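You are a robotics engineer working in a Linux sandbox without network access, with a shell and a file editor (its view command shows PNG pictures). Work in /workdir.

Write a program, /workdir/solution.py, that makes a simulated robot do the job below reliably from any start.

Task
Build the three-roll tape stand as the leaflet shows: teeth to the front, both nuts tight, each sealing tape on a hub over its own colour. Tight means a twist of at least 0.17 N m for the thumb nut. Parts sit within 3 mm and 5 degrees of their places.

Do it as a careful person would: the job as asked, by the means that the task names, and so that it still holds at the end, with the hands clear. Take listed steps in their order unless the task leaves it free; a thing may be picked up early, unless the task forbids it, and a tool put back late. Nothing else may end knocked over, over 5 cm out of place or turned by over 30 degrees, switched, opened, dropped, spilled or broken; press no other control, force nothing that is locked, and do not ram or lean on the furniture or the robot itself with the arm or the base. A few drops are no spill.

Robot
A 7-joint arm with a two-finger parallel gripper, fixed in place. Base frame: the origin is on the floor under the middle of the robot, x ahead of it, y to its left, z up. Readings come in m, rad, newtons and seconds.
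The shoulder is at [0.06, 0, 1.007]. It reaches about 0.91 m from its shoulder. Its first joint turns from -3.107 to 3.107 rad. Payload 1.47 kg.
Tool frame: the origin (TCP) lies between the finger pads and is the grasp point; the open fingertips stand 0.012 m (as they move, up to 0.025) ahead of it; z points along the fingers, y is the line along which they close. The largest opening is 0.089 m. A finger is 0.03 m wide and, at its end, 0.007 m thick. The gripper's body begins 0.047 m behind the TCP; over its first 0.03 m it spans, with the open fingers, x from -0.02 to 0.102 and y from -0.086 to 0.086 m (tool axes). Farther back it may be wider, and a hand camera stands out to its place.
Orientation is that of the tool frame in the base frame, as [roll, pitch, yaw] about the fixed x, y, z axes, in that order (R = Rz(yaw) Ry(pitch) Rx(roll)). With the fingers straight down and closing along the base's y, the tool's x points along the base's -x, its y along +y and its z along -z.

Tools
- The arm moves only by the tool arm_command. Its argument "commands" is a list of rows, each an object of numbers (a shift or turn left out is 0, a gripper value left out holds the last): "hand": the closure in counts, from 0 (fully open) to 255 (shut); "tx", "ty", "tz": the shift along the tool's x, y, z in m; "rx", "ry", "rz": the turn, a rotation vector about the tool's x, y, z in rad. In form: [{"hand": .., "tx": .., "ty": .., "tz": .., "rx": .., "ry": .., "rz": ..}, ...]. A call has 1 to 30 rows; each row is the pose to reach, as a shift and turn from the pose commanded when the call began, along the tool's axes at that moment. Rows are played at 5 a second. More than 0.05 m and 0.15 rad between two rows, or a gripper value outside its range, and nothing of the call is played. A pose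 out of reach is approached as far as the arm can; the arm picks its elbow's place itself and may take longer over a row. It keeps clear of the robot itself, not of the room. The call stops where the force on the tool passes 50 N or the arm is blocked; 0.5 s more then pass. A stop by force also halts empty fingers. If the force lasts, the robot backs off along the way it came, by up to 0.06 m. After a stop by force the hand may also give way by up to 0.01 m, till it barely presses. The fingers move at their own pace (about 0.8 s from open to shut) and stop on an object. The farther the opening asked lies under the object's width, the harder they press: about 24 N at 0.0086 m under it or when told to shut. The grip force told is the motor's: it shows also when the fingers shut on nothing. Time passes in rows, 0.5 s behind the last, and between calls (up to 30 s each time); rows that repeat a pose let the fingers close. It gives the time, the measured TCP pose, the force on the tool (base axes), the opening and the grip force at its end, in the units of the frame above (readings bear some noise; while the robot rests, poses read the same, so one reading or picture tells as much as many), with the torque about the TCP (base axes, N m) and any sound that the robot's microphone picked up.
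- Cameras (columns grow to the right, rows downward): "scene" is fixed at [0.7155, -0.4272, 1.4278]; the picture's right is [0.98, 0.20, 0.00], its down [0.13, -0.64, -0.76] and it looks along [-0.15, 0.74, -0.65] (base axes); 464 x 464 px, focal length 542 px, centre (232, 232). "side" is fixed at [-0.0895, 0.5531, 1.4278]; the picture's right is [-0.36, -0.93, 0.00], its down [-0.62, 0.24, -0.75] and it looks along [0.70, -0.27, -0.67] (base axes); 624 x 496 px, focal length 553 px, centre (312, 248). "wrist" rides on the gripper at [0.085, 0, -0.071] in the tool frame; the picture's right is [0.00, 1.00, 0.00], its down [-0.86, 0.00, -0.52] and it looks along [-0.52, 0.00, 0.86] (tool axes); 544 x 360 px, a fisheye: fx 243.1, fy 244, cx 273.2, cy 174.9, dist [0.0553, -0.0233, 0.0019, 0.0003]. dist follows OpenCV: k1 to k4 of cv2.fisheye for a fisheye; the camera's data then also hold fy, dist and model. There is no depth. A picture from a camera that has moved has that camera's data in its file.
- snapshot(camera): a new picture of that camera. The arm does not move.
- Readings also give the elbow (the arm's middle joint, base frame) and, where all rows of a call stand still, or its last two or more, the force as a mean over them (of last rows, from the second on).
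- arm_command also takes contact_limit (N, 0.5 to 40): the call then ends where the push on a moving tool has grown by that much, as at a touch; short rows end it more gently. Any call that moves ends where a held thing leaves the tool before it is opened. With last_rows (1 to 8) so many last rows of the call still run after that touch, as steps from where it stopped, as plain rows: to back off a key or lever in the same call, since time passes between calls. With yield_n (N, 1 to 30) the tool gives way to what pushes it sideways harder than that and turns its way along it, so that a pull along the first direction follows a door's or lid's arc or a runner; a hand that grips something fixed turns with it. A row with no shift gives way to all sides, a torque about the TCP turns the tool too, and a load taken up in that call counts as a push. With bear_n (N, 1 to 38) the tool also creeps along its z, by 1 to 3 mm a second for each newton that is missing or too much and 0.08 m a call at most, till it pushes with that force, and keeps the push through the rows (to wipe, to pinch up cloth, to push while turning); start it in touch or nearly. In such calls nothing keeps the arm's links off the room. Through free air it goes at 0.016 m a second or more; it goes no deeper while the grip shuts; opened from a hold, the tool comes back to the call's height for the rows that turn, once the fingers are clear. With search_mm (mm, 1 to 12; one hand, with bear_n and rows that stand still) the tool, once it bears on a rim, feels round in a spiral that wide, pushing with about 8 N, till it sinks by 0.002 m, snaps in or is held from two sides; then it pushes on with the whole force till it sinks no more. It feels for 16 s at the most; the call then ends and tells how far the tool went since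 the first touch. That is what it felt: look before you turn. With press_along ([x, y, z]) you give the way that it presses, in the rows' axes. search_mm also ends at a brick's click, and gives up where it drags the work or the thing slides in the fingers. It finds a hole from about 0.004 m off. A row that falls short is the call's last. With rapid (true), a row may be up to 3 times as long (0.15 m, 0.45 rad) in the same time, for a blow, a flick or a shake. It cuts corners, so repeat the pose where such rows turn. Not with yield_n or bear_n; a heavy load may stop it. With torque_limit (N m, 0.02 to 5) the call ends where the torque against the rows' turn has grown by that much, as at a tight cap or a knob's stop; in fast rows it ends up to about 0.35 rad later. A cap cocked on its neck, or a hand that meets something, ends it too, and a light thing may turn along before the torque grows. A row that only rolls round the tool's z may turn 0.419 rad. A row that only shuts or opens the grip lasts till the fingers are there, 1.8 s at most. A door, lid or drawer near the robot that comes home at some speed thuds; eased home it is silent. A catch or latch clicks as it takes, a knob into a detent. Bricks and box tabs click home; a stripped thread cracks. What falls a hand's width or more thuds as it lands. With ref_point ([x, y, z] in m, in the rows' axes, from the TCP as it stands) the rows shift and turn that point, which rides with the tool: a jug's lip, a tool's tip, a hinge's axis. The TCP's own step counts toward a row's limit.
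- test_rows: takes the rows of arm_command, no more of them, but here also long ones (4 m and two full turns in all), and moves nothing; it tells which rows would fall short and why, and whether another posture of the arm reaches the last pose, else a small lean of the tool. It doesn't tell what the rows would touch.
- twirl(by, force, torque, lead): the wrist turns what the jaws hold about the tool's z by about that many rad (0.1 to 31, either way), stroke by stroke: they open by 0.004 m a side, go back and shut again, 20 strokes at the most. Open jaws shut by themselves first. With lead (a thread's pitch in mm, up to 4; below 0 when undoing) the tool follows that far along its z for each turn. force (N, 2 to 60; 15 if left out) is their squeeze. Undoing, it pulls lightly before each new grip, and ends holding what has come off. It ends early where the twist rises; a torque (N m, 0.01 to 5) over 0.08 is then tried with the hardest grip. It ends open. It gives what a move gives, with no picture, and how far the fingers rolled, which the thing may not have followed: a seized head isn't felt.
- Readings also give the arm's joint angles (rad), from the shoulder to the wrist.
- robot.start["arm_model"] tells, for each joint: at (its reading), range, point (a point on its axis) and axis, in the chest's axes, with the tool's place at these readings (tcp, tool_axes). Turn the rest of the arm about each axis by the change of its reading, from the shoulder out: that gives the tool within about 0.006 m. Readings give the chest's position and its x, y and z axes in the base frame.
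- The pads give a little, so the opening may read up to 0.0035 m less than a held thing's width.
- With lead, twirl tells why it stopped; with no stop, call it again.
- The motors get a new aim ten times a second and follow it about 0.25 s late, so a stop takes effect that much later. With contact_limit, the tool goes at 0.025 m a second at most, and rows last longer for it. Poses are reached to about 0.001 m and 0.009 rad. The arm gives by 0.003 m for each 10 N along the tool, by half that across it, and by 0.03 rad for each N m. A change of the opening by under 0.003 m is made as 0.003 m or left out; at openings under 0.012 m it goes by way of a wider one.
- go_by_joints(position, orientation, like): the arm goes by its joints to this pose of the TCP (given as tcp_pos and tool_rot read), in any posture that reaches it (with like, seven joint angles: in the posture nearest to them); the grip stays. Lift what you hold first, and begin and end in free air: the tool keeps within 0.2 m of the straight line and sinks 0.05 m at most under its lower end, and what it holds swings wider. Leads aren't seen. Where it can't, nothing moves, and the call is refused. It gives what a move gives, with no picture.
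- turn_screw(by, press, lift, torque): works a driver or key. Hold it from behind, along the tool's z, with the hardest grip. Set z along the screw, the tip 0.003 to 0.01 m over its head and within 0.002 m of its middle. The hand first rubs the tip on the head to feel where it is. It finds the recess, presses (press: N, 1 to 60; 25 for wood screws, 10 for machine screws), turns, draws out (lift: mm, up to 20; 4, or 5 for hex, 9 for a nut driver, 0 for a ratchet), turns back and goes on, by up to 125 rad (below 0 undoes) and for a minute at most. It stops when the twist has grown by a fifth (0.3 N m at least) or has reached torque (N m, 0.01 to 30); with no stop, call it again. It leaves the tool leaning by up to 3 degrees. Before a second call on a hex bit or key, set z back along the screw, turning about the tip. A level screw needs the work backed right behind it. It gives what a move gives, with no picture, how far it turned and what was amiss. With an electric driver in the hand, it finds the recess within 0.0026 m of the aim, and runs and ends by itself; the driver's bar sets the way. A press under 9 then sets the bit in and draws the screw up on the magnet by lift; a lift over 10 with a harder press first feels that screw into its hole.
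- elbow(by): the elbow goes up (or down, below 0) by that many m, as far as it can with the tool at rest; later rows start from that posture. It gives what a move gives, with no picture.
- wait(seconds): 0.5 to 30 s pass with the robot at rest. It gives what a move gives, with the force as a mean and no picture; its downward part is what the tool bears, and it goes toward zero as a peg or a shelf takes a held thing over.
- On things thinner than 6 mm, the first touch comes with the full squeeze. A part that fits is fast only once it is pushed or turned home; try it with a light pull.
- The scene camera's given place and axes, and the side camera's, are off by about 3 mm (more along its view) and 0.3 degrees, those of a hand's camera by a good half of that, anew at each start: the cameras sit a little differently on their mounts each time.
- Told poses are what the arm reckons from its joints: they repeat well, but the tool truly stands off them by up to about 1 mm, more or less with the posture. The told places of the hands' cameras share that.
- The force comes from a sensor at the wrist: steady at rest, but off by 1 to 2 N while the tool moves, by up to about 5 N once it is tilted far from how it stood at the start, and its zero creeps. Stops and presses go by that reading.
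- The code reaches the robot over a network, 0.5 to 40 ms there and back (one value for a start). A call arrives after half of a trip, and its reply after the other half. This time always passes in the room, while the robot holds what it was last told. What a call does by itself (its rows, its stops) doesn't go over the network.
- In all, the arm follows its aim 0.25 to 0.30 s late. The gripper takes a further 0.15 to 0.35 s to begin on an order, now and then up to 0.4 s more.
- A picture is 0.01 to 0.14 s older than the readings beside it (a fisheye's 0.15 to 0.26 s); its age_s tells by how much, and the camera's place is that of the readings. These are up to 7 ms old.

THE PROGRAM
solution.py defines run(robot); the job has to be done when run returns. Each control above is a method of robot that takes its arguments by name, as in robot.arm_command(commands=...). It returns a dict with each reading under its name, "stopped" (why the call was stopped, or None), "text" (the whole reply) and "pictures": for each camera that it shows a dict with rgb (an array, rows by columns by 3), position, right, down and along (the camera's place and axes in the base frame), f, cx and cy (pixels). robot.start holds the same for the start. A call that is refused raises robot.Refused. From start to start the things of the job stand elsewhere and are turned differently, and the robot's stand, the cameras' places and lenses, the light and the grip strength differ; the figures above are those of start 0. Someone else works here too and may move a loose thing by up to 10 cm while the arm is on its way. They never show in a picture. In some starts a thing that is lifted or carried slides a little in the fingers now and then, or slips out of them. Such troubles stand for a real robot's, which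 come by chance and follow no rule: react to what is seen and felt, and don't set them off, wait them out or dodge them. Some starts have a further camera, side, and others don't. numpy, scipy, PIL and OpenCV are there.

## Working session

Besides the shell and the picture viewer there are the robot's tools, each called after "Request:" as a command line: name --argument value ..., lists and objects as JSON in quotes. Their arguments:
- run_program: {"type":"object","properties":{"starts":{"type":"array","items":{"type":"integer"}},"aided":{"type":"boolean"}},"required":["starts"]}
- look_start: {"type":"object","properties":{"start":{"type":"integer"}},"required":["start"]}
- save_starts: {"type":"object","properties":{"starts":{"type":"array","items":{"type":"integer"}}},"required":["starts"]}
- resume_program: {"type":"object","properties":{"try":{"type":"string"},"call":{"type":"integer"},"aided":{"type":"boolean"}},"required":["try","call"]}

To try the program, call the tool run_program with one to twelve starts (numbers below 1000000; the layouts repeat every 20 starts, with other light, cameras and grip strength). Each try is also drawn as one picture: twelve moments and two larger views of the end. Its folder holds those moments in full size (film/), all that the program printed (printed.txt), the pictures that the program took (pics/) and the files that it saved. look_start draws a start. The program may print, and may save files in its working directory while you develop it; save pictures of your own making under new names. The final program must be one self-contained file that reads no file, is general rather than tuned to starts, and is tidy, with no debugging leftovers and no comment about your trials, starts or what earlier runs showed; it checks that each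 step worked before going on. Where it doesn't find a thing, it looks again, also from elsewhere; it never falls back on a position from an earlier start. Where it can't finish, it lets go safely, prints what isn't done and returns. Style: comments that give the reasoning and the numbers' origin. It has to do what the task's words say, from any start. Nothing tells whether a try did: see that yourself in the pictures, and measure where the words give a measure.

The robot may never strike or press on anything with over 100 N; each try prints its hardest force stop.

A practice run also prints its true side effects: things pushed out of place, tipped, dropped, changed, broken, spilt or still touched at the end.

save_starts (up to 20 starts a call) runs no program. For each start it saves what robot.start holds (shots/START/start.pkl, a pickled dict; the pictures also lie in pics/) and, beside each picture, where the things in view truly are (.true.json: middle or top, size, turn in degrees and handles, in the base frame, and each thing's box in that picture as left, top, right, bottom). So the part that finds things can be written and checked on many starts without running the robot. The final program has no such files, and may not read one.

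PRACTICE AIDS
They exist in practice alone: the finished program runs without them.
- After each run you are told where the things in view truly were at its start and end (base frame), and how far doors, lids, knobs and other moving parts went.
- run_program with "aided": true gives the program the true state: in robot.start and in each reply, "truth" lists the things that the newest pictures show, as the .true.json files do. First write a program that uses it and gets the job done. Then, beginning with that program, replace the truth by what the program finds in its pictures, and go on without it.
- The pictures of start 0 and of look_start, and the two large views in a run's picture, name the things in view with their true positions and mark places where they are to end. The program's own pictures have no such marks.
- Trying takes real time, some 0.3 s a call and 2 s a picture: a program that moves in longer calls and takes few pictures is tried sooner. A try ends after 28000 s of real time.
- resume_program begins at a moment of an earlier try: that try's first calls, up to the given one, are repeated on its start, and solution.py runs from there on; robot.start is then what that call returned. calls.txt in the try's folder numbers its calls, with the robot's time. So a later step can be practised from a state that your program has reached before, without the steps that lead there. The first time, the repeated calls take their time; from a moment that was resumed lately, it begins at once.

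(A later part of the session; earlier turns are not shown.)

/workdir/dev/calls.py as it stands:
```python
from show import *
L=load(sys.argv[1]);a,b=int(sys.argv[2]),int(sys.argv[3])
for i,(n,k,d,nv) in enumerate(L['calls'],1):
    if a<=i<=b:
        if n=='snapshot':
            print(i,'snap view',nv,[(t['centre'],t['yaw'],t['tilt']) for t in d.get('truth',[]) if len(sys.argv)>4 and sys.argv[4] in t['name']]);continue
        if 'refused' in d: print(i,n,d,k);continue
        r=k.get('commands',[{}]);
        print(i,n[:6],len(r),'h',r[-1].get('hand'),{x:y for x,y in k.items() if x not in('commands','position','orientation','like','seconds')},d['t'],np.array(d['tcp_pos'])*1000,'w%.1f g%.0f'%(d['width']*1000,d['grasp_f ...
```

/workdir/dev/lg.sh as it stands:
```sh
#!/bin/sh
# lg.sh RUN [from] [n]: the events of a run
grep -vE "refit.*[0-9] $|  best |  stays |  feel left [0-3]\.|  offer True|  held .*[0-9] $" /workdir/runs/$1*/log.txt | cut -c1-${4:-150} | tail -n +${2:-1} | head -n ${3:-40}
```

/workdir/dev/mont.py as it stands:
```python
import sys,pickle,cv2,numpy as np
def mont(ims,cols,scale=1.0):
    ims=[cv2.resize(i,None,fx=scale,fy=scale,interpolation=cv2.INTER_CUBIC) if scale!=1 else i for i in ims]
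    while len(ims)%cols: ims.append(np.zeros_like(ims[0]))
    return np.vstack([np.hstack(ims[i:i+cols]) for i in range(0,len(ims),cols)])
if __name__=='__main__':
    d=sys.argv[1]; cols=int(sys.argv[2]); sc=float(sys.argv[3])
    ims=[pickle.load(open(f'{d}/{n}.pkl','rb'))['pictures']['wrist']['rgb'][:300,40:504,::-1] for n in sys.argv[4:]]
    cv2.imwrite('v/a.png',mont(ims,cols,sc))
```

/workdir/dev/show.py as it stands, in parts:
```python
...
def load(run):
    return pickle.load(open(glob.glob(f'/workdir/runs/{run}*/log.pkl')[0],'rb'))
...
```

Request:
run_program --starts '[24,33,28,21,22,25]' --aided true

```text
start 24: the program ran to its end; ended at 1381 s after 828 calls; force stops 0; side effects: none; picture: runs/021_start24/film.png
truly, at the start (base frame, m): tape stand base middle [0.554, 0.472, 0.769], turned -123.0 degrees; cheek plate middle [0.335, 0.681, 0.764], turned -37.0 degrees; cheek plate middle [0.363, 0.659, 0.764], turned -37.0 degrees; cheek plate middle [0.392, 0.638, 0.764], turned 143.0 degrees; cheek plate middle [0.421, 0.616, 0.764], turned -37.0 degrees; sealing tape middle [0.722, 0.182, 0.767], turned -42.0 degrees; roll hub middle [0.606, 0.165, 0.756], turned -42.0 degrees; sealing tape middle [0.782, 0.249, 0.767], turned -42.0 degrees; roll hub middle [0.667, 0.232, 0.756], turned -42.0 degrees; sealing tape middle [0.661, 0.115, 0.767], turned -42.0 degrees; roll hub middle [0.727, 0.299, 0.756], turned -42.0 degrees; guide rod middle [0.294, 0.532, 0.75], turned -50.0 degrees; tear bar middle [0.256, 0.501, 0.754], turned -50.0 degrees; thumb nut middle [0.404, 0.376, 0.737], turned 77.0 degrees; thumb nut middle [0.616, 0.35, 0.737], turned -32.0 degrees; bar holder middle [0.273, 0.515, 0.74], turned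 -50.0 degrees
truly, at the end (base frame, m): tape stand base middle [0.518, 0.396, 0.769], turned -109.0 degrees; cheek plate middle [0.538, 0.455, 0.772], turned -109.0 degrees; cheek plate middle [0.525, 0.415, 0.772], turned -109.0 degrees; cheek plate middle [0.512, 0.375, 0.772], turned -108.0 degrees; cheek plate middle [0.497, 0.336, 0.772], turned -109.0 degrees; sealing tape middle [0.554, 0.427, 0.789], turned -19.0 degrees; roll hub middle [0.527, 0.348, 0.79], turned -19.0 degrees; sealing tape middle [0.541, 0.387, 0.789], turned 161.0 degrees; roll hub middle [0.554, 0.427, 0.79], turned -18.0 degrees; sealing tape middle [0.527, 0.348, 0.789], turned 161.0 degrees; roll hub middle [0.541, 0.387, 0.79], turned -19.0 degrees; guide rod middle [0.497, 0.402, 0.782], turned 71.0 degrees; tear bar middle [0.471, 0.412, 0.796], turned -109.0 degrees; thumb nut middle [0.498, 0.495, 0.803], turned -69.0 degrees; thumb nut middle [0.442, 0.328, 0.803], turned -103.0 degrees; roll holder middle [0.701, 0.201, 0.742], turned -42.0 degrees
The tape stand is built.

start 33: the program ran to its end; ended at 1230 s after 724 calls; force stops 0; side effects: none; picture: runs/021_start33/film.png
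truly, at the start (base frame, m): tape stand base middle [0.543, 0.347, 0.769], turned 44.0 degrees; cheek plate middle [0.307, 0.552, 0.764], turned -20.0 degrees; cheek plate middle [0.341, 0.54, 0.764], turned -20.0 degrees; cheek plate middle [0.374, 0.528, 0.764], turned 160.0 degrees; cheek plate middle [0.408, 0.516, 0.764], turned -20.0 degrees; sealing tape middle [0.686, 0.097, 0.767], turned -48.0 degrees; roll hub middle [0.569, 0.091, 0.756], turned -48.0 degrees; sealing tape middle [0.752, 0.157, 0.767], turned -48.0 degrees; roll hub middle [0.636, 0.151, 0.756], turned -48.0 degrees; sealing tape middle [0.619, 0.036, 0.767], turned -48.0 degrees; roll hub middle [0.702, 0.212, 0.756], turned -48.0 degrees; guide rod middle [0.226, 0.454, 0.75], turned -42.0 degrees; tear bar middle [0.193, 0.417, 0.754], turned -42.0 degrees; thumb nut middle [0.349, 0.35, 0.737], turned 171.0 degrees; thumb nut middle [0.436, 0.247, 0.737], turned 105.0 degrees
truly, at the end (base frame, m): tape stand base middle [0.542, 0.305, 0.769], turned 89.0 degrees; cheek plate middle [0.541, 0.242, 0.772], turned 88.0 degrees; cheek plate middle [0.541, 0.284, 0.772], turned 89.0 degrees; cheek plate middle [0.542, 0.326, 0.772], turned 88.0 degrees; cheek plate middle [0.543, 0.368, 0.772], turned 89.0 degrees; sealing tape middle [0.517, 0.262, 0.789], turned 0.0 degrees; roll hub middle [0.519, 0.346, 0.79], turned 178.0 degrees; sealing tape middle [0.518, 0.306, 0.789], turned -1.0 degrees; roll hub middle [0.517, 0.263, 0.79], turned 180.0 degrees; sealing tape middle [0.519, 0.346, 0.789], turned -1.0 degrees; roll hub middle [0.518, 0.306, 0.79], turned 179.0 degrees; guide rod middle [0.564, 0.304, 0.782], turned -91.0 degrees; tear bar middle [0.591, 0.303, 0.796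], turned 88.0 degrees; thumb nut middle [0.594, 0.392, 0.803], turned -29.0 degrees; thumb nut middle [0.589, 0.216, 0.803], turned -33.0 degrees; roll holder middle [0.667, 0.117, 0.742], turned -48.0 degrees
The tape stand is built.

start 28: the program ran to its end; ended at 2569 s after 1426 calls; force stops 0; side effects: none; picture: runs/021_start28/film.png
truly, at the start (base frame, m): tape stand base middle [0.693, 0.268, 0.769], turned 157.0 degrees; cheek plate middle [0.439, 0.504, 0.764], turned -49.0 degrees; cheek plate middle [0.463, 0.477, 0.764], turned -49.0 degrees; cheek plate middle [0.487, 0.45, 0.764], turned 131.0 degrees; cheek plate middle [0.51, 0.422, 0.764], turned -49.0 degrees; sealing tape middle [0.829, 0.03, 0.767], turned -52.0 degrees; roll hub middle [0.713, 0.033, 0.756], turned -52.0 degrees; sealing tape middle [0.9, 0.085, 0.767], turned -52.0 degrees; roll hub middle [0.784, 0.088, 0.756], turned -52.0 degrees; sealing tape middle [0.758, -0.025, 0.767], turned -52.0 degrees; roll hub middle [0.855, 0.143, 0.756], turned -52.0 degrees; guide rod middle [0.395, 0.353, 0.75], turned -50.0 degrees; tear bar middle [0.357, 0.321, 0.754], turned -50.0 degrees; thumb nut middle [0.5, 0.219, 0.737], turned -22.0 degrees; thumb nut middle [0.534, 0.179, 0.737], turned 141.0 degrees
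truly, at the end (base frame, m): tape stand base middle [0.638, 0.265, 0.769], turned 112.0 degrees; cheek plate middle [0.662, 0.207, 0.772], turned 112.0 degrees; cheek plate middle [0.646, 0.245, 0.772], turned 112.0 degrees; cheek plate middle [0.63, 0.285, 0.772], turned 112.0 degrees; cheek plate middle [0.615, 0.324, 0.772], turned 112.0 degrees; sealing tape middle [0.829, 0.03, 0.767], turned -52.0 degrees; roll hub middle [0.713, 0.033, 0.756], turned -52.0 degrees; sealing tape middle [0.9, 0.085, 0.767], turned -52.0 degrees; roll hub middle [0.784, 0.088, 0.756], turned -52.0 degrees; sealing tape middle [0.758, -0.025, 0.767], turned -52.0 degrees; roll hub middle [0.855, 0.143, 0.756], turned -52.0 degrees; guide rod middle [0.658, 0.274, 0.782], turned 112.0 degrees; tear bar middle [0.685, 0.285, 0.796], turned 112.0 degrees; thumb nut middle [0.717, 0.202, 0.803], turned -119.0 degrees; thumb nut middle [0.652, 0.366, 0.806], turned 22.0 degrees
Not done: fitting a cheek plate, fitting a cheek plate, fitting a cheek plate, fitting a cheek plate, fitting a tear bar, tightening a thumb nut, fitting a roll of tape, fitting a roll of tape, fittin

start 21: the program ran to its end; ended at 1175 s after 678 calls; force stops 0; side effects: none; picture: runs/021_start21/film.png
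truly, at the start (base frame, m): tape stand base middle [0.532, 0.342, 0.769], turned 149.0 degrees; cheek plate middle [0.345, 0.602, 0.764], turned -53.0 degrees; cheek plate middle [0.366, 0.573, 0.764], turned -53.0 degrees; cheek plate middle [0.388, 0.544, 0.764], turned 127.0 degrees; cheek plate middle [0.409, 0.515, 0.764], turned -53.0 degrees; sealing tape middle [0.686, 0.123, 0.767], turned -48.0 degrees; roll hub middle [0.57, 0.119, 0.756], turned -48.0 degrees; sealing tape middle [0.753, 0.183, 0.767], turned -48.0 degrees; roll hub middle [0.637, 0.179, 0.756], turned -48.0 degrees; sealing tape middle [0.619, 0.064, 0.767], turned -48.0 degrees; roll hub middle [0.704, 0.239, 0.756], turned -48.0 degrees; guide rod middle [0.253, 0.454, 0.75], turned -41.0 degrees; tear bar middle [0.221, 0.417, 0.754], turned -41.0 degrees; thumb nut middle [0.439, 0.243, 0.737], turned 179.0 degrees; thumb nut middle [0.374, 0.211, 0.737], turned -76.0 degrees; roll holder middle [0.668, 0.144, 0.742], turned -48.0 degrees
truly, at the end (base frame, m): tape stand base middle [0.532, 0.342, 0.769], turned 149.0 degrees; cheek plate middle [0.586, 0.31, 0.772], turned 149.0 degrees; cheek plate middle [0.55, 0.331, 0.772], turned 149.0 degrees; cheek plate middle [0.514, 0.353, 0.772], turned 149.0 degrees; cheek plate middle [0.478, 0.375, 0.772], turned 149.0 degrees; sealing tape middle [0.557, 0.299, 0.789], turned 61.0 degrees; roll hub middle [0.485, 0.342, 0.79], turned 59.0 degrees; sealing tape middle [0.52, 0.321, 0.789], turned 59.0 degrees; roll hub middle [0.555, 0.3, 0.79], turned -120.0 degrees; sealing tape middle [0.485, 0.343, 0.789], turned 59.0 degrees; roll hub middle [0.52, 0.321, 0.79], turned -121.0 degrees; guide rod middle [0.544, 0.36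, 0.782], turned -31.0 degrees; tear bar middle [0.557, 0.386, 0.796], turned 149.0 degrees; thumb nut middle [0.633, 0.34, 0.803], turned 135.0 degrees; thumb nut middle [0.482, 0.43, 0.803], turned 43.0 degrees; tape stand leaflet middle [0.72, 0.529, 0.863], turned -38.0 degrees
The tape stand is built.

start 22: the program ran to its end; ended at 1166 s after 682 calls; force stops 0; side effects: none; picture: runs/021_start22/film.png
truly, at the start (base frame, m): tape stand base middle [0.578, 0.342, 0.769], turned -42.0 degrees; cheek plate middle [0.369, 0.579, 0.764], turned -49.0 degrees; cheek plate middle [0.393, 0.552, 0.764], turned -49.0 degrees; cheek plate middle [0.416, 0.524, 0.764], turned 131.0 degrees; cheek plate middle [0.44, 0.497, 0.764], turned -49.0 degrees; sealing tape middle [0.727, 0.146, 0.767], turned -38.0 degrees; roll hub middle [0.614, 0.12, 0.756], turned -38.0 degrees; sealing tape middle [0.782, 0.217, 0.767], turned -38.0 degrees; roll hub middle [0.669, 0.191, 0.756], turned -38.0 degrees; sealing tape middle [0.672, 0.074, 0.767], turned -38.0 degrees; roll hub middle [0.724, 0.262, 0.756], turned -38.0 degrees; guide rod middle [0.319, 0.384, 0.75], turned -47.0 degrees; tear bar middle [0.282, 0.35, 0.754], turned -47.0 degrees; thumb nut middle [0.513, 0.25, 0.737], turned 52.0 degrees; thumb nut middle [0.468, 0.227, 0.737], turned -58.0 degrees; bar holder middle [0.299, 0.365, 0.74], turned -47.0 degrees
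truly, at the end (base frame, m): tape stand base middle [0.576, 0.362, 0.769], turned -57.0 degrees; cheek plate middle [0.542, 0.415, 0.772], turned -57.0 degrees; cheek plate middle [0.565, 0.38, 0.772], turned -57.0 degrees; cheek plate middle [0.588, 0.345, 0.772], turned -57.0 degrees; cheek plate middle [0.61, 0.309, 0.772], turned -57.0 degrees; sealing tape middle [0.574, 0.409, 0.789], turned 33.0 degrees; roll hub middle [0.62, 0.34, 0.79], turned 32.0 degrees; sealing tape middle [0.597, 0.375, 0.789], turned -147.0 degrees; roll hub middle [0.574, 0.409, 0.79], turned 33.0 degrees; sealing tape middle [0.619, 0.34, 0.789], turned -147.0 degrees; roll hub middle [0.597, 0.375, 0.79], turned 33.0 degrees; guide rod middle [0.557, 0.351, 0.782], turned -57.0 degrees; tear bar middle [0.534, 0.335, 0.796], turned -57.0 degrees; thumb nut middle [0.582, 0.261, 0.803], turned 116.0 degrees; thumb nut middle [0.486, 0.409, 0.803], turned -74.0 degrees; tape stand leaflet middle [0.688, 0.586, 0.863], turned -38.0 degrees
The tape stand is built.

start 25: the program ran to its end; ended at 1191 s after 690 calls; force stops 0; side effects: none; picture: runs/021_start25/film.png
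truly, at the start (base frame, m): tape stand base middle [0.553, 0.303, 0.769], turned 8.0 degrees; cheek plate middle [0.348, 0.529, 0.764], turned -35.0 degrees; cheek plate middle [0.378, 0.508, 0.764], turned -35.0 degrees; cheek plate middle [0.407, 0.487, 0.764], turned 145.0 degrees; cheek plate middle [0.436, 0.467, 0.764], turned -35.0 degrees; sealing tape middle [0.777, 0.089, 0.767], turned -43.0 degrees; roll hub middle [0.661, 0.074, 0.756], turned -43.0 degrees; sealing tape middle [0.838, 0.155, 0.767], turned -43.0 degrees; roll hub middle [0.722, 0.14, 0.756], turned -43.0 degrees; sealing tape middle [0.715, 0.024, 0.767], turned -43.0 degrees; roll hub middle [0.784, 0.206, 0.756], turned -43.0 degrees; guide rod middle [0.277, 0.39, 0.75], turned -59.0 degrees; tear bar middle [0.235, 0.365, 0.754], turned -59.0 degrees; thumb nut middle [0.406, 0.183, 0.737], turned 135.0 degrees; thumb nut middle [0.476, 0.109, 0.737], turned 93.0 degrees; bar holder middle [0.254, 0.376, 0.74], turned -59.0 degrees
truly, at the end (base frame, m): tape stand base middle [0.535, 0.299, 0.769], turned -35.0 degrees; cheek plate middle [0.484, 0.335, 0.772], turned -35.0 degrees; cheek plate middle [0.518, 0.311, 0.772], turned -35.0 degrees; cheek plate middle [0.552, 0.287, 0.772], turned -35.0 degrees; cheek plate middle [0.587, 0.263, 0.772], turned -35.0 degrees; sealing tape middle [0.513, 0.344, 0.789], turned 56.0 degrees; roll hub middle [0.583, 0.294, 0.79], turned -125.0 degrees; sealing tape middle [0.55, 0.318, 0.789], turned -125.0 degrees; roll hub middle [0.515, 0.343, 0.79], turned -125.0 degrees; sealing tape middle [0.583, 0.294, 0.789], turned -125.0 degrees; roll hub middle [0.55, 0.318, 0.79], turned -125.0 degrees; guide rod middle [0.523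, 0.281, 0.782], turned -35.0 degrees; tear bar middle [0.506, 0.259, 0.796], turned -35.0 degrees; thumb nut middle [0.578, 0.207, 0.803], turned 123.0 degrees; thumb nut middle [0.434, 0.309, 0.803], turned 22.0 degrees; cheek holder middle [0.392, 0.498, 0.737], turned -35.0 degrees
The tape stand is built.
```

```bash
cd /workdir; grep -n "Trying\|STOP\|REFUSED\|SLID\|GONE\|spy\|NEWKEY" runs/021_start2[1245]/log.txt runs/021_start33/log.txt | cut -c6-190 | head -70
```

```text
021_start21/log.txt:2:[15 v2 11s] spy 0 r 650 base [533. 344. 728.] up [0.0, 0.0, 1.0] 0.77 err [ 1.  2. -1.] tilt 0
021_start21/log.txt:5:[29 v5 32s] spy 1 r 450 plate rack [376. 558. 729.] up [0.0, 0.0, 1.0] 0.55 
021_start21/log.txt:12:[43 v8 54s] spy 2 r 450 rest of rod and bar [234. 433. 731.] up [0.0, 0.0, 1.0] 0.59 
021_start21/log.txt:17:[58 v11 82s] spy 3 r 450 roll holder [666. 145. 730.] up [0.0, 0.0, 1.0] 0.69 
021_start21/log.txt:27:[73 v14 121s] spy 4 r 400 thumb nut [438. 243. 737.] up [0.0, 0.0, 1.0] 0.65 err [-1. -0.  0.] tilt 0
021_start21/log.txt:29:[73 v14 129s] spy 5 r 400 thumb nut [373. 212. 738.] up [0.0, 0.0, 1.0] 0.62 err [-1.  1.  1.] tilt 0
021_start21/log.txt:96:   STOP 219 arm_command stopped in row 4: the held thing left the tool; the commanded pose is now the measured one
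021_start21/log.txt:97:Trying again: the arm was stopped: stopped in row 4: the held thing left the tool; the commanded pose is now the measured one
021_start21/log.txt:101:[233 v43 214s]   GONE guide rod 3 0.08/0.13 [ -9   0  -1  -5 -17   0] err [  0.  -0. 103.] tilt 9
021_start21/log.txt:104:[233 v43 217s] spy 6 r 100 guide rod [252. 454. 749.] up [-1.0, 0.0, 0.0] 0.60 err [-0. -1. -1.] tilt 9
021_start21/log.txt:160:Trying again: the thumb nut is not where it was
021_start21/log.txt:162:[382 v68 367s]   GONE thumb nut 3 0.02/0.03 [ 2  1  0 -1  2  0] err [ 77. -62.   0.] tilt 0
021_start21/log.txt:164:[382 v68 368s] spy 7 r 100 thumb nut [294. 273. 736.] up [-0.0, -0.0, 1.0] 0.74 err [-2. -0. -1.] tilt 0
021_start21/log.txt:167:[396 v71 376s] spy 8 r 100 thumb nut [295. 272. 736.] up [-0.0, -0.0, 1.0] 0.74 err [-1. -1. -1.] tilt 0
021_start21/log.txt:226:REFUSED go_by_joints it found no way there; nothing moved {'position': [0.7284664471526551, 0.21084925023778917, 0.8935427328684775], 'like': [0.2891078125520473
021_start21/log.txt:227:NEWKEY 536 arm_command out of reach, approached as far as the arm can row 17 (row 17: the arm is stretched; short by 0.002 m and 0.105 rad)
021_start21/log.txt:228:REFUSED go_by_joints it found no way there; nothing moved {'position': [0.7538328943053103, 0.18349850047557834, 0.8936854657369552], 'like': [0.4142156251040947
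021_start22/log.txt:2:[16 v2 14s] spy 0 r 650 base [577. 341. 730.] up [0.0, 0.0, 1.0] 0.71 err [-1. -1.  1.] tilt 0
021_start22/log.txt:5:[31 v5 30s] spy 1 r 450 plate rack [405. 536. 729.] up [0.0, 0.0, 1.0] 0.52 
021_start22/log.txt:12:[45 v8 58s] spy 2 r 450 rest of rod and bar [299. 365. 731.] up [0.0, 0.0, 1.0] 0.52 
021_start22/log.txt:17:[61 v11 94s] spy 3 r 450 roll holder [705. 162. 731.] up [0.0, 0.0, 1.0] 0.63 
021_start22/log.txt:27:[76 v14 145s] spy 4 r 400 thumb nut [468. 226. 738.] up [0.0, 0.0, 1.0] 0.63 err [ 0. -1.  1.] tilt 0
021_start22/log.txt:29:[76 v14 149s] spy 5 r 400 thumb nut [513. 249. 738.] up [0.0, 0.0, 1.0] 0.63 err [ 0. -1.  1.] tilt 0
021_start22/log.txt:34:Trying again: the arm fell short
021_start22/log.txt:36:Trying again: the arm fell short
021_start22/log.txt:42:Trying again: the arm fell short
021_start22/log.txt:146:   STOP 361 arm_command stopped in row 3: it sank and bears again, or is held from two sides; the commanded pose i
021_start24/log.txt:1:REFUSED go_by_joints it found no way there; nothing moved {'position': [0.303719747953181, -0.10381094915802498, 1.0451332717487742], 'like': [-0.1514712631646704,
021_start24/log.txt:3:[18 v2 13s] spy 0 r 650 base [551. 473. 729.] up [0.0, 0.0, 1.0] 0.72 err [-3.  1. -1.] tilt 0
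021_start24/log.txt:6:[34 v5 35s] spy 1 r 450 plate rack [377. 648. 728.] up [0.0, 0.0, 1.0] 0.51 
021_start24/log.txt:13:[48 v8 63s] spy 2 r 450 rest of rod and bar [272. 514. 730.] up [0.0, 0.0, 1.0] 0.53 
021_start24/log.txt:18:[61 v11 100s] spy 3 r 450 roll holder [699. 201. 730.] up [0.0, 0.0, 1.0] 0.64 
021_start24/log.txt:28:[76 v14 150s] spy 4 r 400 thumb nut [403. 375. 737.] up [0.0, 0.0, 1.0] 0.61 err [-1. -1. -0.] tilt 0
021_start24/log.txt:30:[76 v14 155s] spy 5 r 400 thumb nut [615. 349. 737.] up [0.0, 0.0, 1.0] 0.53 err [-1. -1. -0.] tilt 0
021_start24/log.txt:35:   STOP 86 arm_command stopped in row 13: the held thing left the tool; the commanded pose is now the measured on
021_start24/log.txt:36:Trying again: the arm was stopped: stopped in row 13: the held thing left the tool; the commanded pose is now the measured one
021_start24/log.txt:38:[103 v18 171s]   GONE base 3 0.15/0.75 [ -6  -3 -12   0   0 -15] err [-0. -8. 11.] tilt 0
021_start24/log.txt:40:[103 v18 173s] spy 7 r 100 base [517. 395. 729.] up [0.0, 0.0, 1.0] 0.76 err [-1. -1. -1.] tilt 0
021_start24/log.txt:41:[103 v18 173s] spy 6 r 100 base [517. 395. 729.] up [0.0, 0.0, 1.0] 0.76 err [-1. -1. -1.] tilt 0
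021_start24/log.txt:77:NEWKEY 182 arm_command out of reach, approached as far as the arm can row 4 (row 4: the arm is stretched; short by 0.021 m and 0.0 rad)
021_start24/log.txt:78:Trying again: the arm fell short
021_start24/log.txt:80:[190 v33 222s]   held cheek plate [-0.5 -0.3  3.6 -0.7 15.1 -1.1] 0.67 w11.9 err [-1. -1. -1.] tilt 1 SLID
021_start24/log.txt:94:[230 v40 244s]   held cheek plate [ 0.7  0.1  3.3 -0.4  1.1  0.1] 0.69 w11.9 err [-1. -0.  0.] tilt 0 SLID
021_start24/log.txt:108:NEWKEY 256 arm_command out of reach, approached as far as the arm can row 4 (row 4: the arm is stretched; short by 0.012 m and 0.0 rad)
021_start24/log.txt:109:Trying again: the arm fell short
021_start24/log.txt:124:[304 v52 284s]   held cheek plate [-0.1  0.   3.4  3.1 -8.5 -0.5] 0.68 w11.9 err [-1.  0. -0.] tilt 0 SLID
021_start24/log.txt:139:REFUSED go_by_joints it found no way there; nothing moved {'position': [0.493935671495686, 0.3946681464829235, 0.8727259906068355], 'like': [0.43655490549940756,
021_start24/log.txt:212:[492 v84 497s]   GONE thumb nut 1 0.61/0.75 [ -1   0   4 -17 -18   0] err [ 0. -0. -3.] tilt 0
021_start24/log.txt:235:REFUSED go_by_joints it found no way there; nothing moved {'position': [0.6931214408146912, 0.20634302079371905, 0.8937888408649656], 'like': [0.3095198684964978
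021_start24/log.txt:236:REFUSED go_by_joints it found no way there; nothing moved {'position': [0.7204428816293822, 0.18248604158743817, 0.893677681729931], 'like': [0.4440397369929956,
021_start24/log.txt:287:   STOP 657 arm_command stopped in row 5: the held thing left the tool; the commanded pose is now the measured one
021_start24/log.txt:288:Trying again: the arm was stopped: stopped in row 5: the held thing left the tool; the commanded pose is now the measured one
021_start24/log.txt:291:[674 v114 615s]   GONE sealing tape 3 0.06/0.08 [ 1  0  0 16 17  0] err [ 1. -1. 97.] tilt 0
021_start24/log.txt:294:[674 v114 618s] spy 8 r 100 sealing tape [779. 250. 766.] up [-0.0, -0.0, 1.0] 0.55 err [-1.  0. -1.] tilt 0
021_start24/log.txt:301:   STOP 687 arm_command stopped in row 5: the held thing left the tool; the commanded pose is now the measured one
021_start24/log.txt:302:Trying again: the arm was stopped: stopped in row 5: the held thing left the tool; the commanded pose is now the measured one
021_start24/log.txt:305:[704 v119 632s]   GONE sealing tape 3 0.06/0.07 [ 0 -1  0  8  4  0] err [-1.  3. 98.] tilt 0
021_start24/log.txt:308:[704 v119 637s] spy 9 r 100 sealing tape [779. 247. 766.] up [-0.0, 0.0, 1.0] 0.57 err [-1. -1. -1.] tilt 0
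021_start25/log.txt:2:[16 v2 14s] spy 0 r 650 base [552. 303. 728.] up [0.0, 0.0, 1.0] 0.75 err [-1. -0. -1.] tilt 0
021_start25/log.txt:5:[30 v5 31s] spy 1 r 450 plate rack [393. 498. 730.] up [0.0, 0.0, 1.0] 0.64 
021_start25/log.txt:12:[44 v8 58s] spy 2 r 450 rest of rod and bar [254. 376. 731.] up [0.0, 0.0, 1.0] 0.63 
021_start25/log.txt:17:[60 v11 92s] spy 3 r 450 roll holder [756. 108. 731.] up [0.0, 0.0, 1.0] 0.74 
021_start25/log.txt:27:[76 v14 144s] spy 4 r 400 thumb nut [477. 110. 737.] up [0.0, 0.0, 1.0] 0.63 err [1. 1. 0.] tilt 0
021_start25/log.txt:29:[76 v14 149s] spy 5 r 400 thumb nut [407. 183. 737.] up [0.0, 0.0, 1.0] 0.60 err [ 1. -0.  0.] tilt 0
021_start25/log.txt:34:Trying again: the arm fell short
021_start25/log.txt:40:Trying again: the arm fell short
021_start25/log.txt:46:Trying again: the arm fell short
021_start25/log.txt:48:Trying again: the arm fell short
021_start25/log.txt:157:   STOP 394 arm_command stopped in row 3: it sank and bears again, or is held from two sides; the commanded pose i
021_start33/log.txt:1:REFUSED go_by_joints it found no way there; nothing moved {'position': [0.374396498635454, -0.14740729943868333, 1.068238847832516], 'like': [-1.0706878962749975, 
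```

```bash
cd /workdir && sh dev/lg.sh 021_start28 1 110 170
```

```text
[14 v2 11s] spy 0 r 650 base [694. 270. 732.] up [0.0, 0.0, 1.0] 0.55 err [1. 2. 2.] tilt 0
[31 v5 34s] spy 1 r 450 plate rack [475. 465. 729.] up [0.0, 0.0, 1.0] 0.43 
[46 v8 62s] spy 2 r 450 rest of rod and bar [374. 337. 731.] up [0.0, 0.0, 1.0] 0.47 
[61 v11 99s] spy 3 r 450 roll holder [812.  53. 731.] up [0.0, 0.0, 1.0] 0.52 
[75 v14 149s] spy 4 r 400 thumb nut [501. 219. 737.] up [0.0, 0.0, 1.0] 0.51 err [ 1.  0. -0.] tilt 0
[75 v14 155s] spy 5 r 400 thumb nut [534. 180. 737.] up [0.0, 0.0, 1.0] 0.49 err [0. 1. 0.] tilt 0
[75 v14 155s] ADVANCE ['fitting a cheek plate'] []
[76 v14 158s] choose base ('cost 0.0 w29 lean 0/0 room 18.0', [629.0, 230.0, 730.0], [0.0, 0.0, 1.0])
Trying again: the arm fell short
[85 v15 162s] ADVANCE ['fitting a cheek plate'] ['base']
Trying again: the arm fell short
[87 v15 162s] ADVANCE ['fitting a cheek plate'] ['base']
[102 v18 169s] choose base ('cost 0.0 w29 lean -0/-0 room 18.3', [633.0, 244.0, 730.0], [0.0, 0.0, 1.0])
Trying again: the arm fell short
[111 v19 173s] ADVANCE ['fitting a cheek plate'] ['base']
Trying again: the arm fell short
[113 v19 174s] ADVANCE ['fitting a cheek plate'] ['base']
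[128 v22 182s] choose base ('cost 0.0 w29 lean -1/-1 room 17.8', [633.0, 244.0, 731.0], [-0.0, 0.0, 1.0])
Trying again: the arm fell short
[140 v23 189s] ADVANCE ['fitting a cheek plate'] ['base']
[156 v26 197s] choose cheek plate ('cost 0.0 w12 lean 0/-1 room 2.2', [658.0, 186.0, 747.0], [-0.0, 0.0, 1.0])
[189 v32 216s] ADVANCE ['fitting a cheek plate'] []
[190 v32 216s] choose cheek plate ('cost 0.0 w12 lean 0/-1 room 2.0', [643.0, 226.0, 744.0], [-0.0, 0.0, 1.0])
[224 v38 235s] ADVANCE ['fitting a cheek plate'] []
[225 v38 235s] choose cheek plate ('cost 0.0 w12 lean 0/-1 room 2.0', [627.0, 265.0, 744.0], [-0.0, 0.0, 1.0])
[252 v43 251s]   feel left 10.3 calls 2 [-0.2 -0.5 -0.4]
[259 v44 264s] ADVANCE ['fitting a cheek plate'] []
[260 v44 265s] choose cheek plate ('cost 0.0 w12 lean 0/1 room 20.5', [611.0, 304.0, 744.0], [-0.0, 0.0, 1.0])
[293 v50 282s] ADVANCE ['fitting a guide rod'] []
[294 v50 283s] choose guide rod ('cost 0.0 w8 lean 45/45 room 4.2', [655.0, 254.0, 780.0], [-1.0, -0.0, 0.0])
   STOP 312 go_by_joints the held thing left the tool; the commanded pose is now the measured one
Trying again: the arm was stopped on its way: the held thing left the tool; the commanded pose is now the measured one
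[312 v53 293s] ADVANCE ['fitting a guide rod'] []
[326 v56 300s]   GONE guide rod 3 0.10/0.14 [-5  0 -2 10 29  0] err [ 75. -27.  98.] tilt 141
[326 v56 304s] spy 6 r 100 guide rod [501. 299. 736.] up [-1.0, -0.0, 0.0] 0.48 err [ 1.  1. -1.] tilt 141
[339 v59 316s] spy 7 r 100 guide rod [501. 298. 736.] up [-1.0, 0.0, -0.0] 0.45 err [ 1.  0. -1.] tilt 141
[339 v59 316s] choose guide rod ('cost 1.2 w8 lean 45/45 room 0.9', [656.0, 253.0, 781.0], [-1.0, -0.0, 0.0])
REFUSED go_by_joints it found no way there; nothing moved {'position': [0.5497140638919583, 0.28243049798143666, 0.8755682807248941], 'like': [0.357759508940222, 0.475377
[374 v65 335s] ADVANCE ['fitting a tear bar'] []
[375 v65 336s] choose tear bar ('cost 0.6 w20 lean 0/-0 room 12.1', [683.0, 265.0, 787.0], [-0.0, 0.0, 1.0])
[408 v71 352s] ADVANCE ['fitting a thumb nut'] []
[409 v71 353s] choose thumb nut ('cost 0.0 w24 lean 0/-1 room 3.2', [715.0, 183.0, 808.0], [-0.0, 0.0, 1.0])
[438 v76 367s]   feel left 10.2 calls 2 [-0.1 -0.2  0.8]
   STOP 440 arm_command stopped in row 3: it sank and bears again, or is held from two sides; the commanded pose i
[445 v77 373s] ADVANCE ['tightening a thumb nut'] []
[463 v79 456s]   tight True [(18.85, None), (15.533, None), (3.84, 'the twist at the wrist rose to the torque asked for')] [0.2, 0.25, 0.24]
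[463 v79 456s] ADVANCE ['fitting a thumb nut'] []
[464 v79 456s] choose thumb nut ('cost 0.0 w24 lean 0/0 room 3.4', [649.0, 347.0, 807.0], [0.0, 0.0, 1.0])
[492 v84 469s]   feel left 10.4 calls 2 [-0.2 -1.   0.6]
   STOP 494 arm_command stopped in row 3: it sank and bears again, or is held from two sides; the commanded pose i
[499 v85 473s] ADVANCE ['tightening a thumb nut'] []
[510 v87 504s]   GONE thumb nut 1 0.20/0.70 [1 0 7 6 8 0] err [ 1.  1. -4.] tilt 0
[510 v87 504s]   tight False [(15.813, 'the grip shut on nothing')] []
[510 v87 504s] ADVANCE ['fitting a thumb nut'] ['thumb nut']
[525 v90 511s]   GONE thumb nut 3 0.46/0.62 [  0   1   4  -3 -28   0] err [ 1.  1. -4.] tilt 0
[525 v90 514s] spy 8 r 100 thumb nut [648. 346. 806.] up [-0.11, -0.0, 0.99] 0.58 err [ 1.  1. -0.] tilt 0
[525 v90 514s] choose thumb nut ('cost 0.0 w24 lean -2/0 room 4.4', [649.0, 346.0, 807.0], [0.0, 0.0, 1.0])
[539 v93 523s]   held thumb nut [ -0.8   0.1   4.1   0.1 -52.8  -0.1] 0.38 w22.5 err [ 0.  2. -2.] tilt 15 SLID
   STOP 540 go_by_joints the held thing left the tool; the commanded pose is now the measured one
Trying again: the arm was stopped on its way: the held thing left the tool; the commanded pose is now the measured one
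[540 v93 526s] ADVANCE ['fitting a thumb nut'] []
[555 v96 532s]   refit base [-0.  0.  0. -0. -0. -0.] 0.18 WEAK err [ -3. -20.   0.] tilt 0
[555 v96 533s] spy 9 r 120 base [639. 266. 729.] up [0.0, 0.0, 1.0] 0.32 err [ 1.  1. -0.] tilt 0
[555 v96 534s]   GONE cheek plate 3 0.09/0.15 [ 0 -1  1 40 21  4] err [ -3. -20.  -0.] tilt 0
[555 v96 534s]   GONE cheek plate 3 0.08/0.13 [  2  -2  13 -13  -4  -5] err [ -3. -20.  -1.] tilt 0
[555 v96 534s]   GONE guide rod 3 0.12/0.20 [ -1   3  -2 -23 -19   0] err [ -2. -20.  -1.] tilt 135
[555 v96 534s]   GONE tear bar 3 0.11/0.15 [ 1  2 14 63 58 -4] err [ -3. -21.  -1.] tilt 0
[555 v96 534s]   GONE thumb nut 3 0.10/0.11 [-1  1  1  1 10  0] err [ -2. -15.  60.] tilt 0
[555 v96 536s] spy 10 r 100 thumb nut [653. 366. 806.] up [-0.0, -0.0, 1.0] 0.62 err [ 1.  0. -0.] tilt 0
[555 v96 536s] choose cheek plate ('cost 0.0 w12 lean -1/-1 room 8.0', [627.0, 264.0, 744.0], [-0.0, 0.0, 1.0])
[559 v97 538s]   refit cheek plate [-0.  0.  0. -0. -0. -0.] 0.16 WEAK err [ -3. -20.  -0.] tilt 0
Trying again: the cheek plate is not where it was
[559 v97 538s] ADVANCE ['fitting a cheek plate'] ['cheek plate', 'cheek plate', 'guide rod', 'tear bar']
[575 v100 544s]   refit base [-0.  0.  0. -0. -0. -0.] 0.17 WEAK err [ -3. -20.   0.] tilt 0
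[575 v100 545s] spy 11 r 120 base [639. 266. 729.] up [0.0, 0.0, 1.0] 0.32 err [ 1.  1. -0.] tilt 0
[575 v100 546s]   GONE cheek plate 3 0.09/0.12 [  1   0  -4 -10  19 -18] err [ -3. -20.  -0.] tilt 0
[575 v100 546s]   GONE cheek plate 3 0.09/0.12 [ -1  -1  -1  16 -18  11] err [ -3. -19.  -0.] tilt 0
[575 v100 546s]   GONE cheek plate 3 0.09/0.14 [  3  -1  10   7 -40   2] err [ -3. -20.  -0.] tilt 0
[575 v100 553s] spy 12 r 100 cheek plate [685. 274. 800.] up [-0.47, 0.01, -0.88] 0.54 err [51. 34.  3.] tilt 0
[589 v103 562s]   refit base [-0.  0.  0. -0. -0. -0.] 0.11 WEAK err [ -3. -20.   0.] tilt 0
[589 v103 563s] spy 13 r 120 base [639. 266. 729.] up [0.0, 0.0, 1.0] 0.34 err [ 1.  1. -0.] tilt 0
[589 v103 563s]   GONE cheek plate 3 0.22/0.33 [ -6   0  -5  20 -69  -8] err [71. 14.  4.] tilt 0
[589 v103 564s]   GONE cheek plate 3 0.09/0.14 [  3  -1  11   2 -53   6] err [ -3. -20.  -1.] tilt 0
[589 v103 571s] spy 14 r 100 cheek plate [681. 268. 817.] up [-0.51, -0.01, -0.86] 0.51 err [49. 28. 21.] tilt 0
[603 v106 579s]   refit base [ 0.  0.  0.  0.  0. -0.] 0.31 WEAK err [ 1.  1. -0.] tilt 0
[603 v106 581s] spy 15 r 120 base [639. 266. 730.] up [0.0, 0.0, 1.0] 0.31 err [1. 1. 0.] tilt 0
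[603 v106 588s] spy 16 r 100 cheek plate [647. 304. 753.] up [0.96, 0.02, -0.29] 0.53 err [ 42.  29. -27.] tilt 0
[617 v109 596s]   GONE cheek plate 3 0.35/0.43 [ -2   0   1  -2 -11  11] err [ 42.  29. -26.] tilt 0
[617 v109 596s]   GONE guide rod 3 0.09/0.18 [ -6   2  -2   8 -76   0] err [ -2. -20.  -1.] tilt 135
[617 v109 599s] spy 17 r 100 guide rod [660. 274. 781.] up [-1.0, 0.0, -0.0] 0.40 err [ 2. -0. -1.] tilt 135
[633 v112 609s] spy 18 r 300 guide rod [699. 292. 795.] up [-1.0, -0.0, -0.02] 0.33 err [41. 18. 13.] tilt 135
[649 v115 616s]   refit base [ 0. -0.  0.  0.  0.  0.] 0.31 WEAK err [1. 1. 0.] tilt 0
[649 v115 617s] spy 19 r 120 base [639. 266. 729.] up [0.0, 0.0, 1.0] 0.32 err [ 1.  1. -0.] tilt 0
[649 v115 621s] spy 20 r 100 guide rod [656. 254. 781.] up [-1.0, -0.01, 0.0] 0.00 err [ -2. -20.  -1.] tilt 135
[663 v118 629s]   GONE tear bar 3 0.10/0.12 [  0   2  12  70 -58   6] err [ -3. -21.  -1.] tilt 0
[663 v118 642s] spy 21 r 100 tear bar [686. 291. 786.] up [0.01, -0.18, 0.98] 0.53 err [-0.  6. -2.] tilt 0
[663 v118 642s] choose cheek plate ('cost 0.0 w12 lean -1/0 room 11.7', [662.0, 207.0, 743.0], [0.0, 0.0, 1.0])
[667 v119 645s]   refit cheek plate [ 0.  0.  0. -0.  0.  0.] 0.15 WEAK err [ -3. -20.  -0.] tilt 0
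Trying again: the cheek plate is not where it was
[667 v119 645s] ADVANCE ['fitting a cheek plate'] ['cheek plate', 'cheek plate', 'cheek plate', 'cheek plate']
[683 v122 651s]   refit base [-0. -0.  0.  0.  0.  0.] 0.31 WEAK err [ 1.  1. -0.] tilt 0
[683 v122 653s] spy 22 r 120 base [639. 266. 729.] up [0.0, 0.0, 1.0] 0.33 err [ 1.  1. -0.] tilt 0
[683 v122 654s]   GONE cheek plate 3 0.10/0.14 [  3   0   9  25 -35   8] err [ -3. -20.  -0.] tilt 0
[683 v122 662s] spy 23 r 100 cheek plate [659. 187. 744.] up [-0.0, 0.01, 1.0] 0.00 err [ -3. -20.  -0.] tilt 0
[699 v125 674s] spy 24 r 300 cheek plate [433. 143. 811.] up [-0.01, -0.19, -0.98] 0.56 err [-217.  -98.   11.] tilt 0
[716 v128 688s] spy 25 r 100 cheek plate [466.  91. 783.] up [-0.03, 0.0, -1.0] 0.38 err [-196. -116.  -17.] tilt 0
[730 v131 697s]   GONE cheek plate 3 0.10/0.16 [  3  -1  10  23 -41   2] err [ -3. -19.  -0.] tilt 0
[730 v131 704s] spy 26 r 100 cheek plate [696. 290. 796.] up [-0.53, 0.03, -0.85] 0.41 err [52. -1.  1.] tilt 0
[746 v134 712s]   GONE tear bar 3 0.31/0.49 [ -2   2   0 119  18  -2] err [-0.  7. -2.] tilt 0
[746 v134 721s] spy 27 r 100 cheek plate [691. 271. 811.] up [-0.19, 0.5, -0.85] 0.40 err [44. 41. 15.] tilt 0
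```

```bash
cd /workdir/dev && python3 calls.py 021_start28 76 88 base | cut -c1-220; python3 calls.py 021_start28 484 510 nut | cut -c1-260; python3 - <<'E'
from show import *
L=load('021_start28')
for i in (82,83,84,85,504,505,506,507):
    n,k,d,nv=L['calls'][i-1];print(i,n,{a:b for a,b in d.items() if a not in('truth','chest position','chest axes','elbow')})
E
```

```text
76 wait 1 h None {} 144.5 [732.6  47.  872.1] w88.7 g0 [0.0, -0.2, 0.3]   {}
77 go_by_ 1 h None {} 147.1 [693.2 268.9 870.4] w88.7 g0 [-0.2, -0.1, 0.2] [0.4, 0.9, -0.0, 1.0, 0.0, 1.3, -0.8]  {}
78 arm_co 3 h 155 {} 148.8 [693.5 267.7 842.8] w34.5 g0 [0.2, -0.2, 0.3]   {}
79 wait 1 h None {} 149.8 [693.5 267.7 842.7] w34.5 g0 [0.1, -0.1, 0.6]   {}
80 snap view 15 [([0.693, 0.268, 0.769], 157.0, 0)]
81 arm_co 4 h None {} 151.3 [692.4 268.4 787.4] w34.5 g0 [0.0, 0.1, 0.1]   {}
82 arm_co 7 h None {'contact_limit': 4.0} 153.3 [692.8 268.5 773.3] w34.5 g0 [-0.1, 0.0, 0.4]   {}
83 arm_co 1 h 255 {} 154.4 [692.7 268.5 773.2] w29.3 g28 [-0.1, 0.1, 0.3]   {}
84 arm_co 5 h None {} 156.0 [692.4 268.4 773.2] w29.3 g28 [3.8, 1.8, -6.4]   {}
85 arm_co 1 h 155 {} 157.6 [692.4 268.4 773.3] w34.8 g0 [-0.2, -0.2, 0.3]   {}
86 wait 1 h None {} 158.6 [692.4 268.3 773.3] w34.8 g0 [0.0, 0.0, 0.3]   {}
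87 arm_co 5 h None {} 160.2 [692.4 267.7 876.5] w34.8 g0 [-0.1, 0.0, 0.2]   {}
88 wait 1 h None {} 161.2 [692.3 267.7 876.1] w34.8 g0 [-0.1, 0.0, 0.1]   {}
484 snap view 83 [([0.714, 0.182, 0.803], -119.0, 0), ([0.648, 0.347, 0.847], 133.0, 0)]
485 wait 1 h None {} 833.2 [648.5 348.2 867.8] w23.5 g28 [-0.4, -0.6, 0.4]   {}
486 arm_co 3 h None {} 834.5 [647.9 346.4 839.9] w23.5 g28 [-0.2, -1.0, 0.1]   {}
487 wait 1 h None {} 835.5 [647.9 346.4 839.8] w23.5 g28 [-0.3, -0.9, 0.1]   {}
488 snap view 84 [([0.714, 0.182, 0.803], -119.0, 0), ([0.648, 0.346, 0.819], 133.0, 0)]
489 wait 1 h None {} 836.5 [647.9 346.4 839.8] w23.5 g28 [-0.2, -1.0, 0.3]   {}
490 arm_co 2 h None {} 837.6 [648.5 346.9 837. ] w23.5 g28 [-0.2, -0.7, 0.5]   {}
491 arm_co 5 h None {'contact_limit': 4.0} 838.8 [648.7 347.  837. ] w23.5 g28 [0.3, -0.6, 0.6]  stopped in row 3: the force on the tool changed by {}
492 arm_co 5 h None {'contact_limit': 4.0} 839.9 [648.7 347.  837. ] w23.5 g28 [-0.2, -1.0, 0.6]  stopped in row 3: the force on the tool changed by {}
493 wait 1 h None {} 840.9 [648.7 347.  837. ] w23.5 g28 [0.1, -0.8, 0.4]   {}
494 arm_co 3 h None {'bear_n': 6, 'search_mm': 3, 'press_along': [0.001999998666666933, 0.014592106504299231, 0.9998915293336075]} 844.6 [647.3 346.  828.6] w23.5 g28 [0.2, -0.9, 1.1]  stopped in row 3: it sank and bears again, or is h {}
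495 arm_co 1 h 158 {} 845.8 [647.2 346.  828.5] w33.5 g0 [-0.5, -0.3, 0.7]   {}
496 arm_co 3 h None {} 847.0 [647.1 346.3 849.1] w33.5 g0 [-0.2, -0.6, 0.3]   {}
497 arm_co 3 h None {} 848.1 [647.1 346.2 878.8] w33.5 g0 [-0.1, -0.4, 0.8]   {}
498 wait 1 h None {} 849.2 [647.  346.1 878.5] w33.5 g0 [-0.2, -0.5, 0.8]   {}
499 snap view 85 [([0.714, 0.182, 0.803], -119.0, 0), ([0.647, 0.345, 0.808], 131.0, 0)]
500 wait 1 h None {} 850.3 [647.  346.2 878.5] w33.5 g0 [-0.1, -0.4, 0.8]   {}
501 go_by_ 1 h None {} 853.4 [648.5 346.6 870.8] w33.5 g0 [-0.3, -0.3, 0.5] [0.5, 0.9, 0.0, 1.0, 0.0, 1.3, 0.1]  {}
502 arm_co 2 h 152 {} 854.4 [649.4 346.7 863.9] w36.5 g0 [-0.5, -0.7, 0.8]   {}
503 wait 1 h None {} 855.4 [649.3 346.7 863.8] w36.5 g0 [-0.6, -0.8, 1.0]   {}
504 snap view 86 [([0.714, 0.182, 0.803], -119.0, 0), ([0.647, 0.345, 0.808], 131.0, 0)]
505 arm_co 12 h None {'contact_limit': 4.0} 858.4 [649.1 346.9 834.3] w36.5 g0 [-0.5, -0.6, 0.9]   {}
506 twirl 1 h None {'by': 31, 'torque': 0.2, 'lead': 0.8} 930.3 [647.  345.6 837.1] w0.0 g23 [-0.2, -0.2, 1.0]  the grip shut on nothing {}
507 arm_co 1 h 158 {} 931.7 [646.9 345.6 836.9] w34.0 g0 [0.3, 0.0, 1.4]   {}
508 arm_co 3 h None {} 932.9 [646.6 346.2 883.5] w34.0 g0 [0.0, -0.2, 2.2]   {}
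509 wait 1 h None {} 933.9 [647.2 345.4 882.3] w34.0 g0 [-0.2, -0.4, 1.1]   {}
510 snap view 87 [([0.714, 0.182, 0.803], -119.0, 0), ([0.647, 0.345, 0.806], -72.0, 0)]
82 arm_command {'stopped': None, 't': 153.3, 'tcp_pos': [0.6928, 0.2685, 0.7733], 'tool_rot': [-3.14, 0.003, 1.178], 'ft_force': [-0.1, 0.0, 0.4], 'wrist_torque': [0.0, 0.0, 0.0], 'width': 0.0345, 'grasp_force': 0.0, 'joint angles': [0.387, 1.007, 0.024, 1.072, -0.024, 1.066, -0.764], "joints allow a turn about the tool's z of": [4.189, -2.443]}
83 arm_command {'stopped': None, 't': 154.4, 'tcp_pos': [0.6927, 0.2685, 0.7732], 'tool_rot': [-3.14, 0.003, 1.178], 'ft_force': [-0.1, 0.1, 0.3], 'mean force': [-0.28, -0.05, 0.52], 'wrist_torque': [0.05, -0.05, 0.07], 'width': 0.0293, 'grasp_force': 28.3, 'joint angles': [0.387, 1.007, 0.024, 1.073, -0.024, 1.066, -0.764], "joints allow a turn about the tool's z of": [4.189, -2.443]}
84 arm_command {'stopped': None, 't': 156.0, 'tcp_pos': [0.6924, 0.2684, 0.7732], 'tool_rot': [-3.138, 0.005, 1.176], 'ft_force': [3.8, 1.8, -6.4], 'wrist_torque': [-0.05, 0.0, -0.13], 'width': 0.0293, 'grasp_force': 28.3, 'joint angles': [0.387, 1.004, 0.024, 1.075, -0.024, 1.066, -0.764], "joints allow a turn about the tool's z of": [4.189, -2.443]}
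85 arm_command {'stopped': None, 't': 157.6, 'tcp_pos': [0.6924, 0.2684, 0.7733], 'tool_rot': [-3.138, 0.003, 1.176], 'ft_force': [-0.2, -0.2, 0.3], 'mean force': [-0.14, -0.11, 0.15], 'wrist_torque': [0.04, -0.02, 0.0], 'width': 0.0348, 'grasp_force': 0.0, 'joint angles': [0.387, 1.005, 0.024, 1.075, -0.024, 1.068, -0.764], "joints allow a turn about the tool's z of": [4.189, -2.443]}
504 snapshot {'stopped': None, 'taken': ''}
505 arm_command {'stopped': None, 't': 858.4, 'tcp_pos': [0.6491, 0.3469, 0.8343], 'tool_rot': [3.133, 0.01, 0.392], 'ft_force': [-0.5, -0.6, 0.9], 'wrist_torque': [0.09, -0.1, 0.0], 'width': 0.0365, 'grasp_force': 0.1, 'joint angles': [0.534, 0.918, 0.0, 1.051, -0.007, 1.185, 0.145], "joints allow a turn about the tool's z of": [3.142, -3.491]}
506 twirl {'stopped': 'the grip shut on nothing', 't': 930.3, 'tcp_pos': [0.647, 0.3456, 0.8371], 'tool_rot': [3.124, 0.015, 1.037], 'ft_force': [-0.2, -0.2, 1.0], 'mean force': [0.21, -0.19, 1.86], 'wrist_torque': [0.07, -0.04, 0.0], 'width': 0.0, 'grasp_force': 22.6, 'joint angles': [0.426, 0.906, 0.199, 1.079, -0.194, 1.18, -0.412], 'fingers rolled': 15.813, 'strokes': 7}
507 arm_command {'stopped': None, 't': 931.7, 'tcp_pos': [0.6469, 0.3456, 0.8369], 'tool_rot': [3.126, 0.017, 1.037], 'ft_force': [0.3, 0.0, 1.4], 'mean force': [0.17, -0.24, 1.28], 'wrist_torque': [0.0, 0.03, 0.0], 'width': 0.034, 'grasp_force': 0.0, 'joint angles': [0.426, 0.906, 0.199, 1.079, -0.194, 1.18, -0.412], "joints allow a turn about the tool's z of": [3.84, -2.793]}
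```

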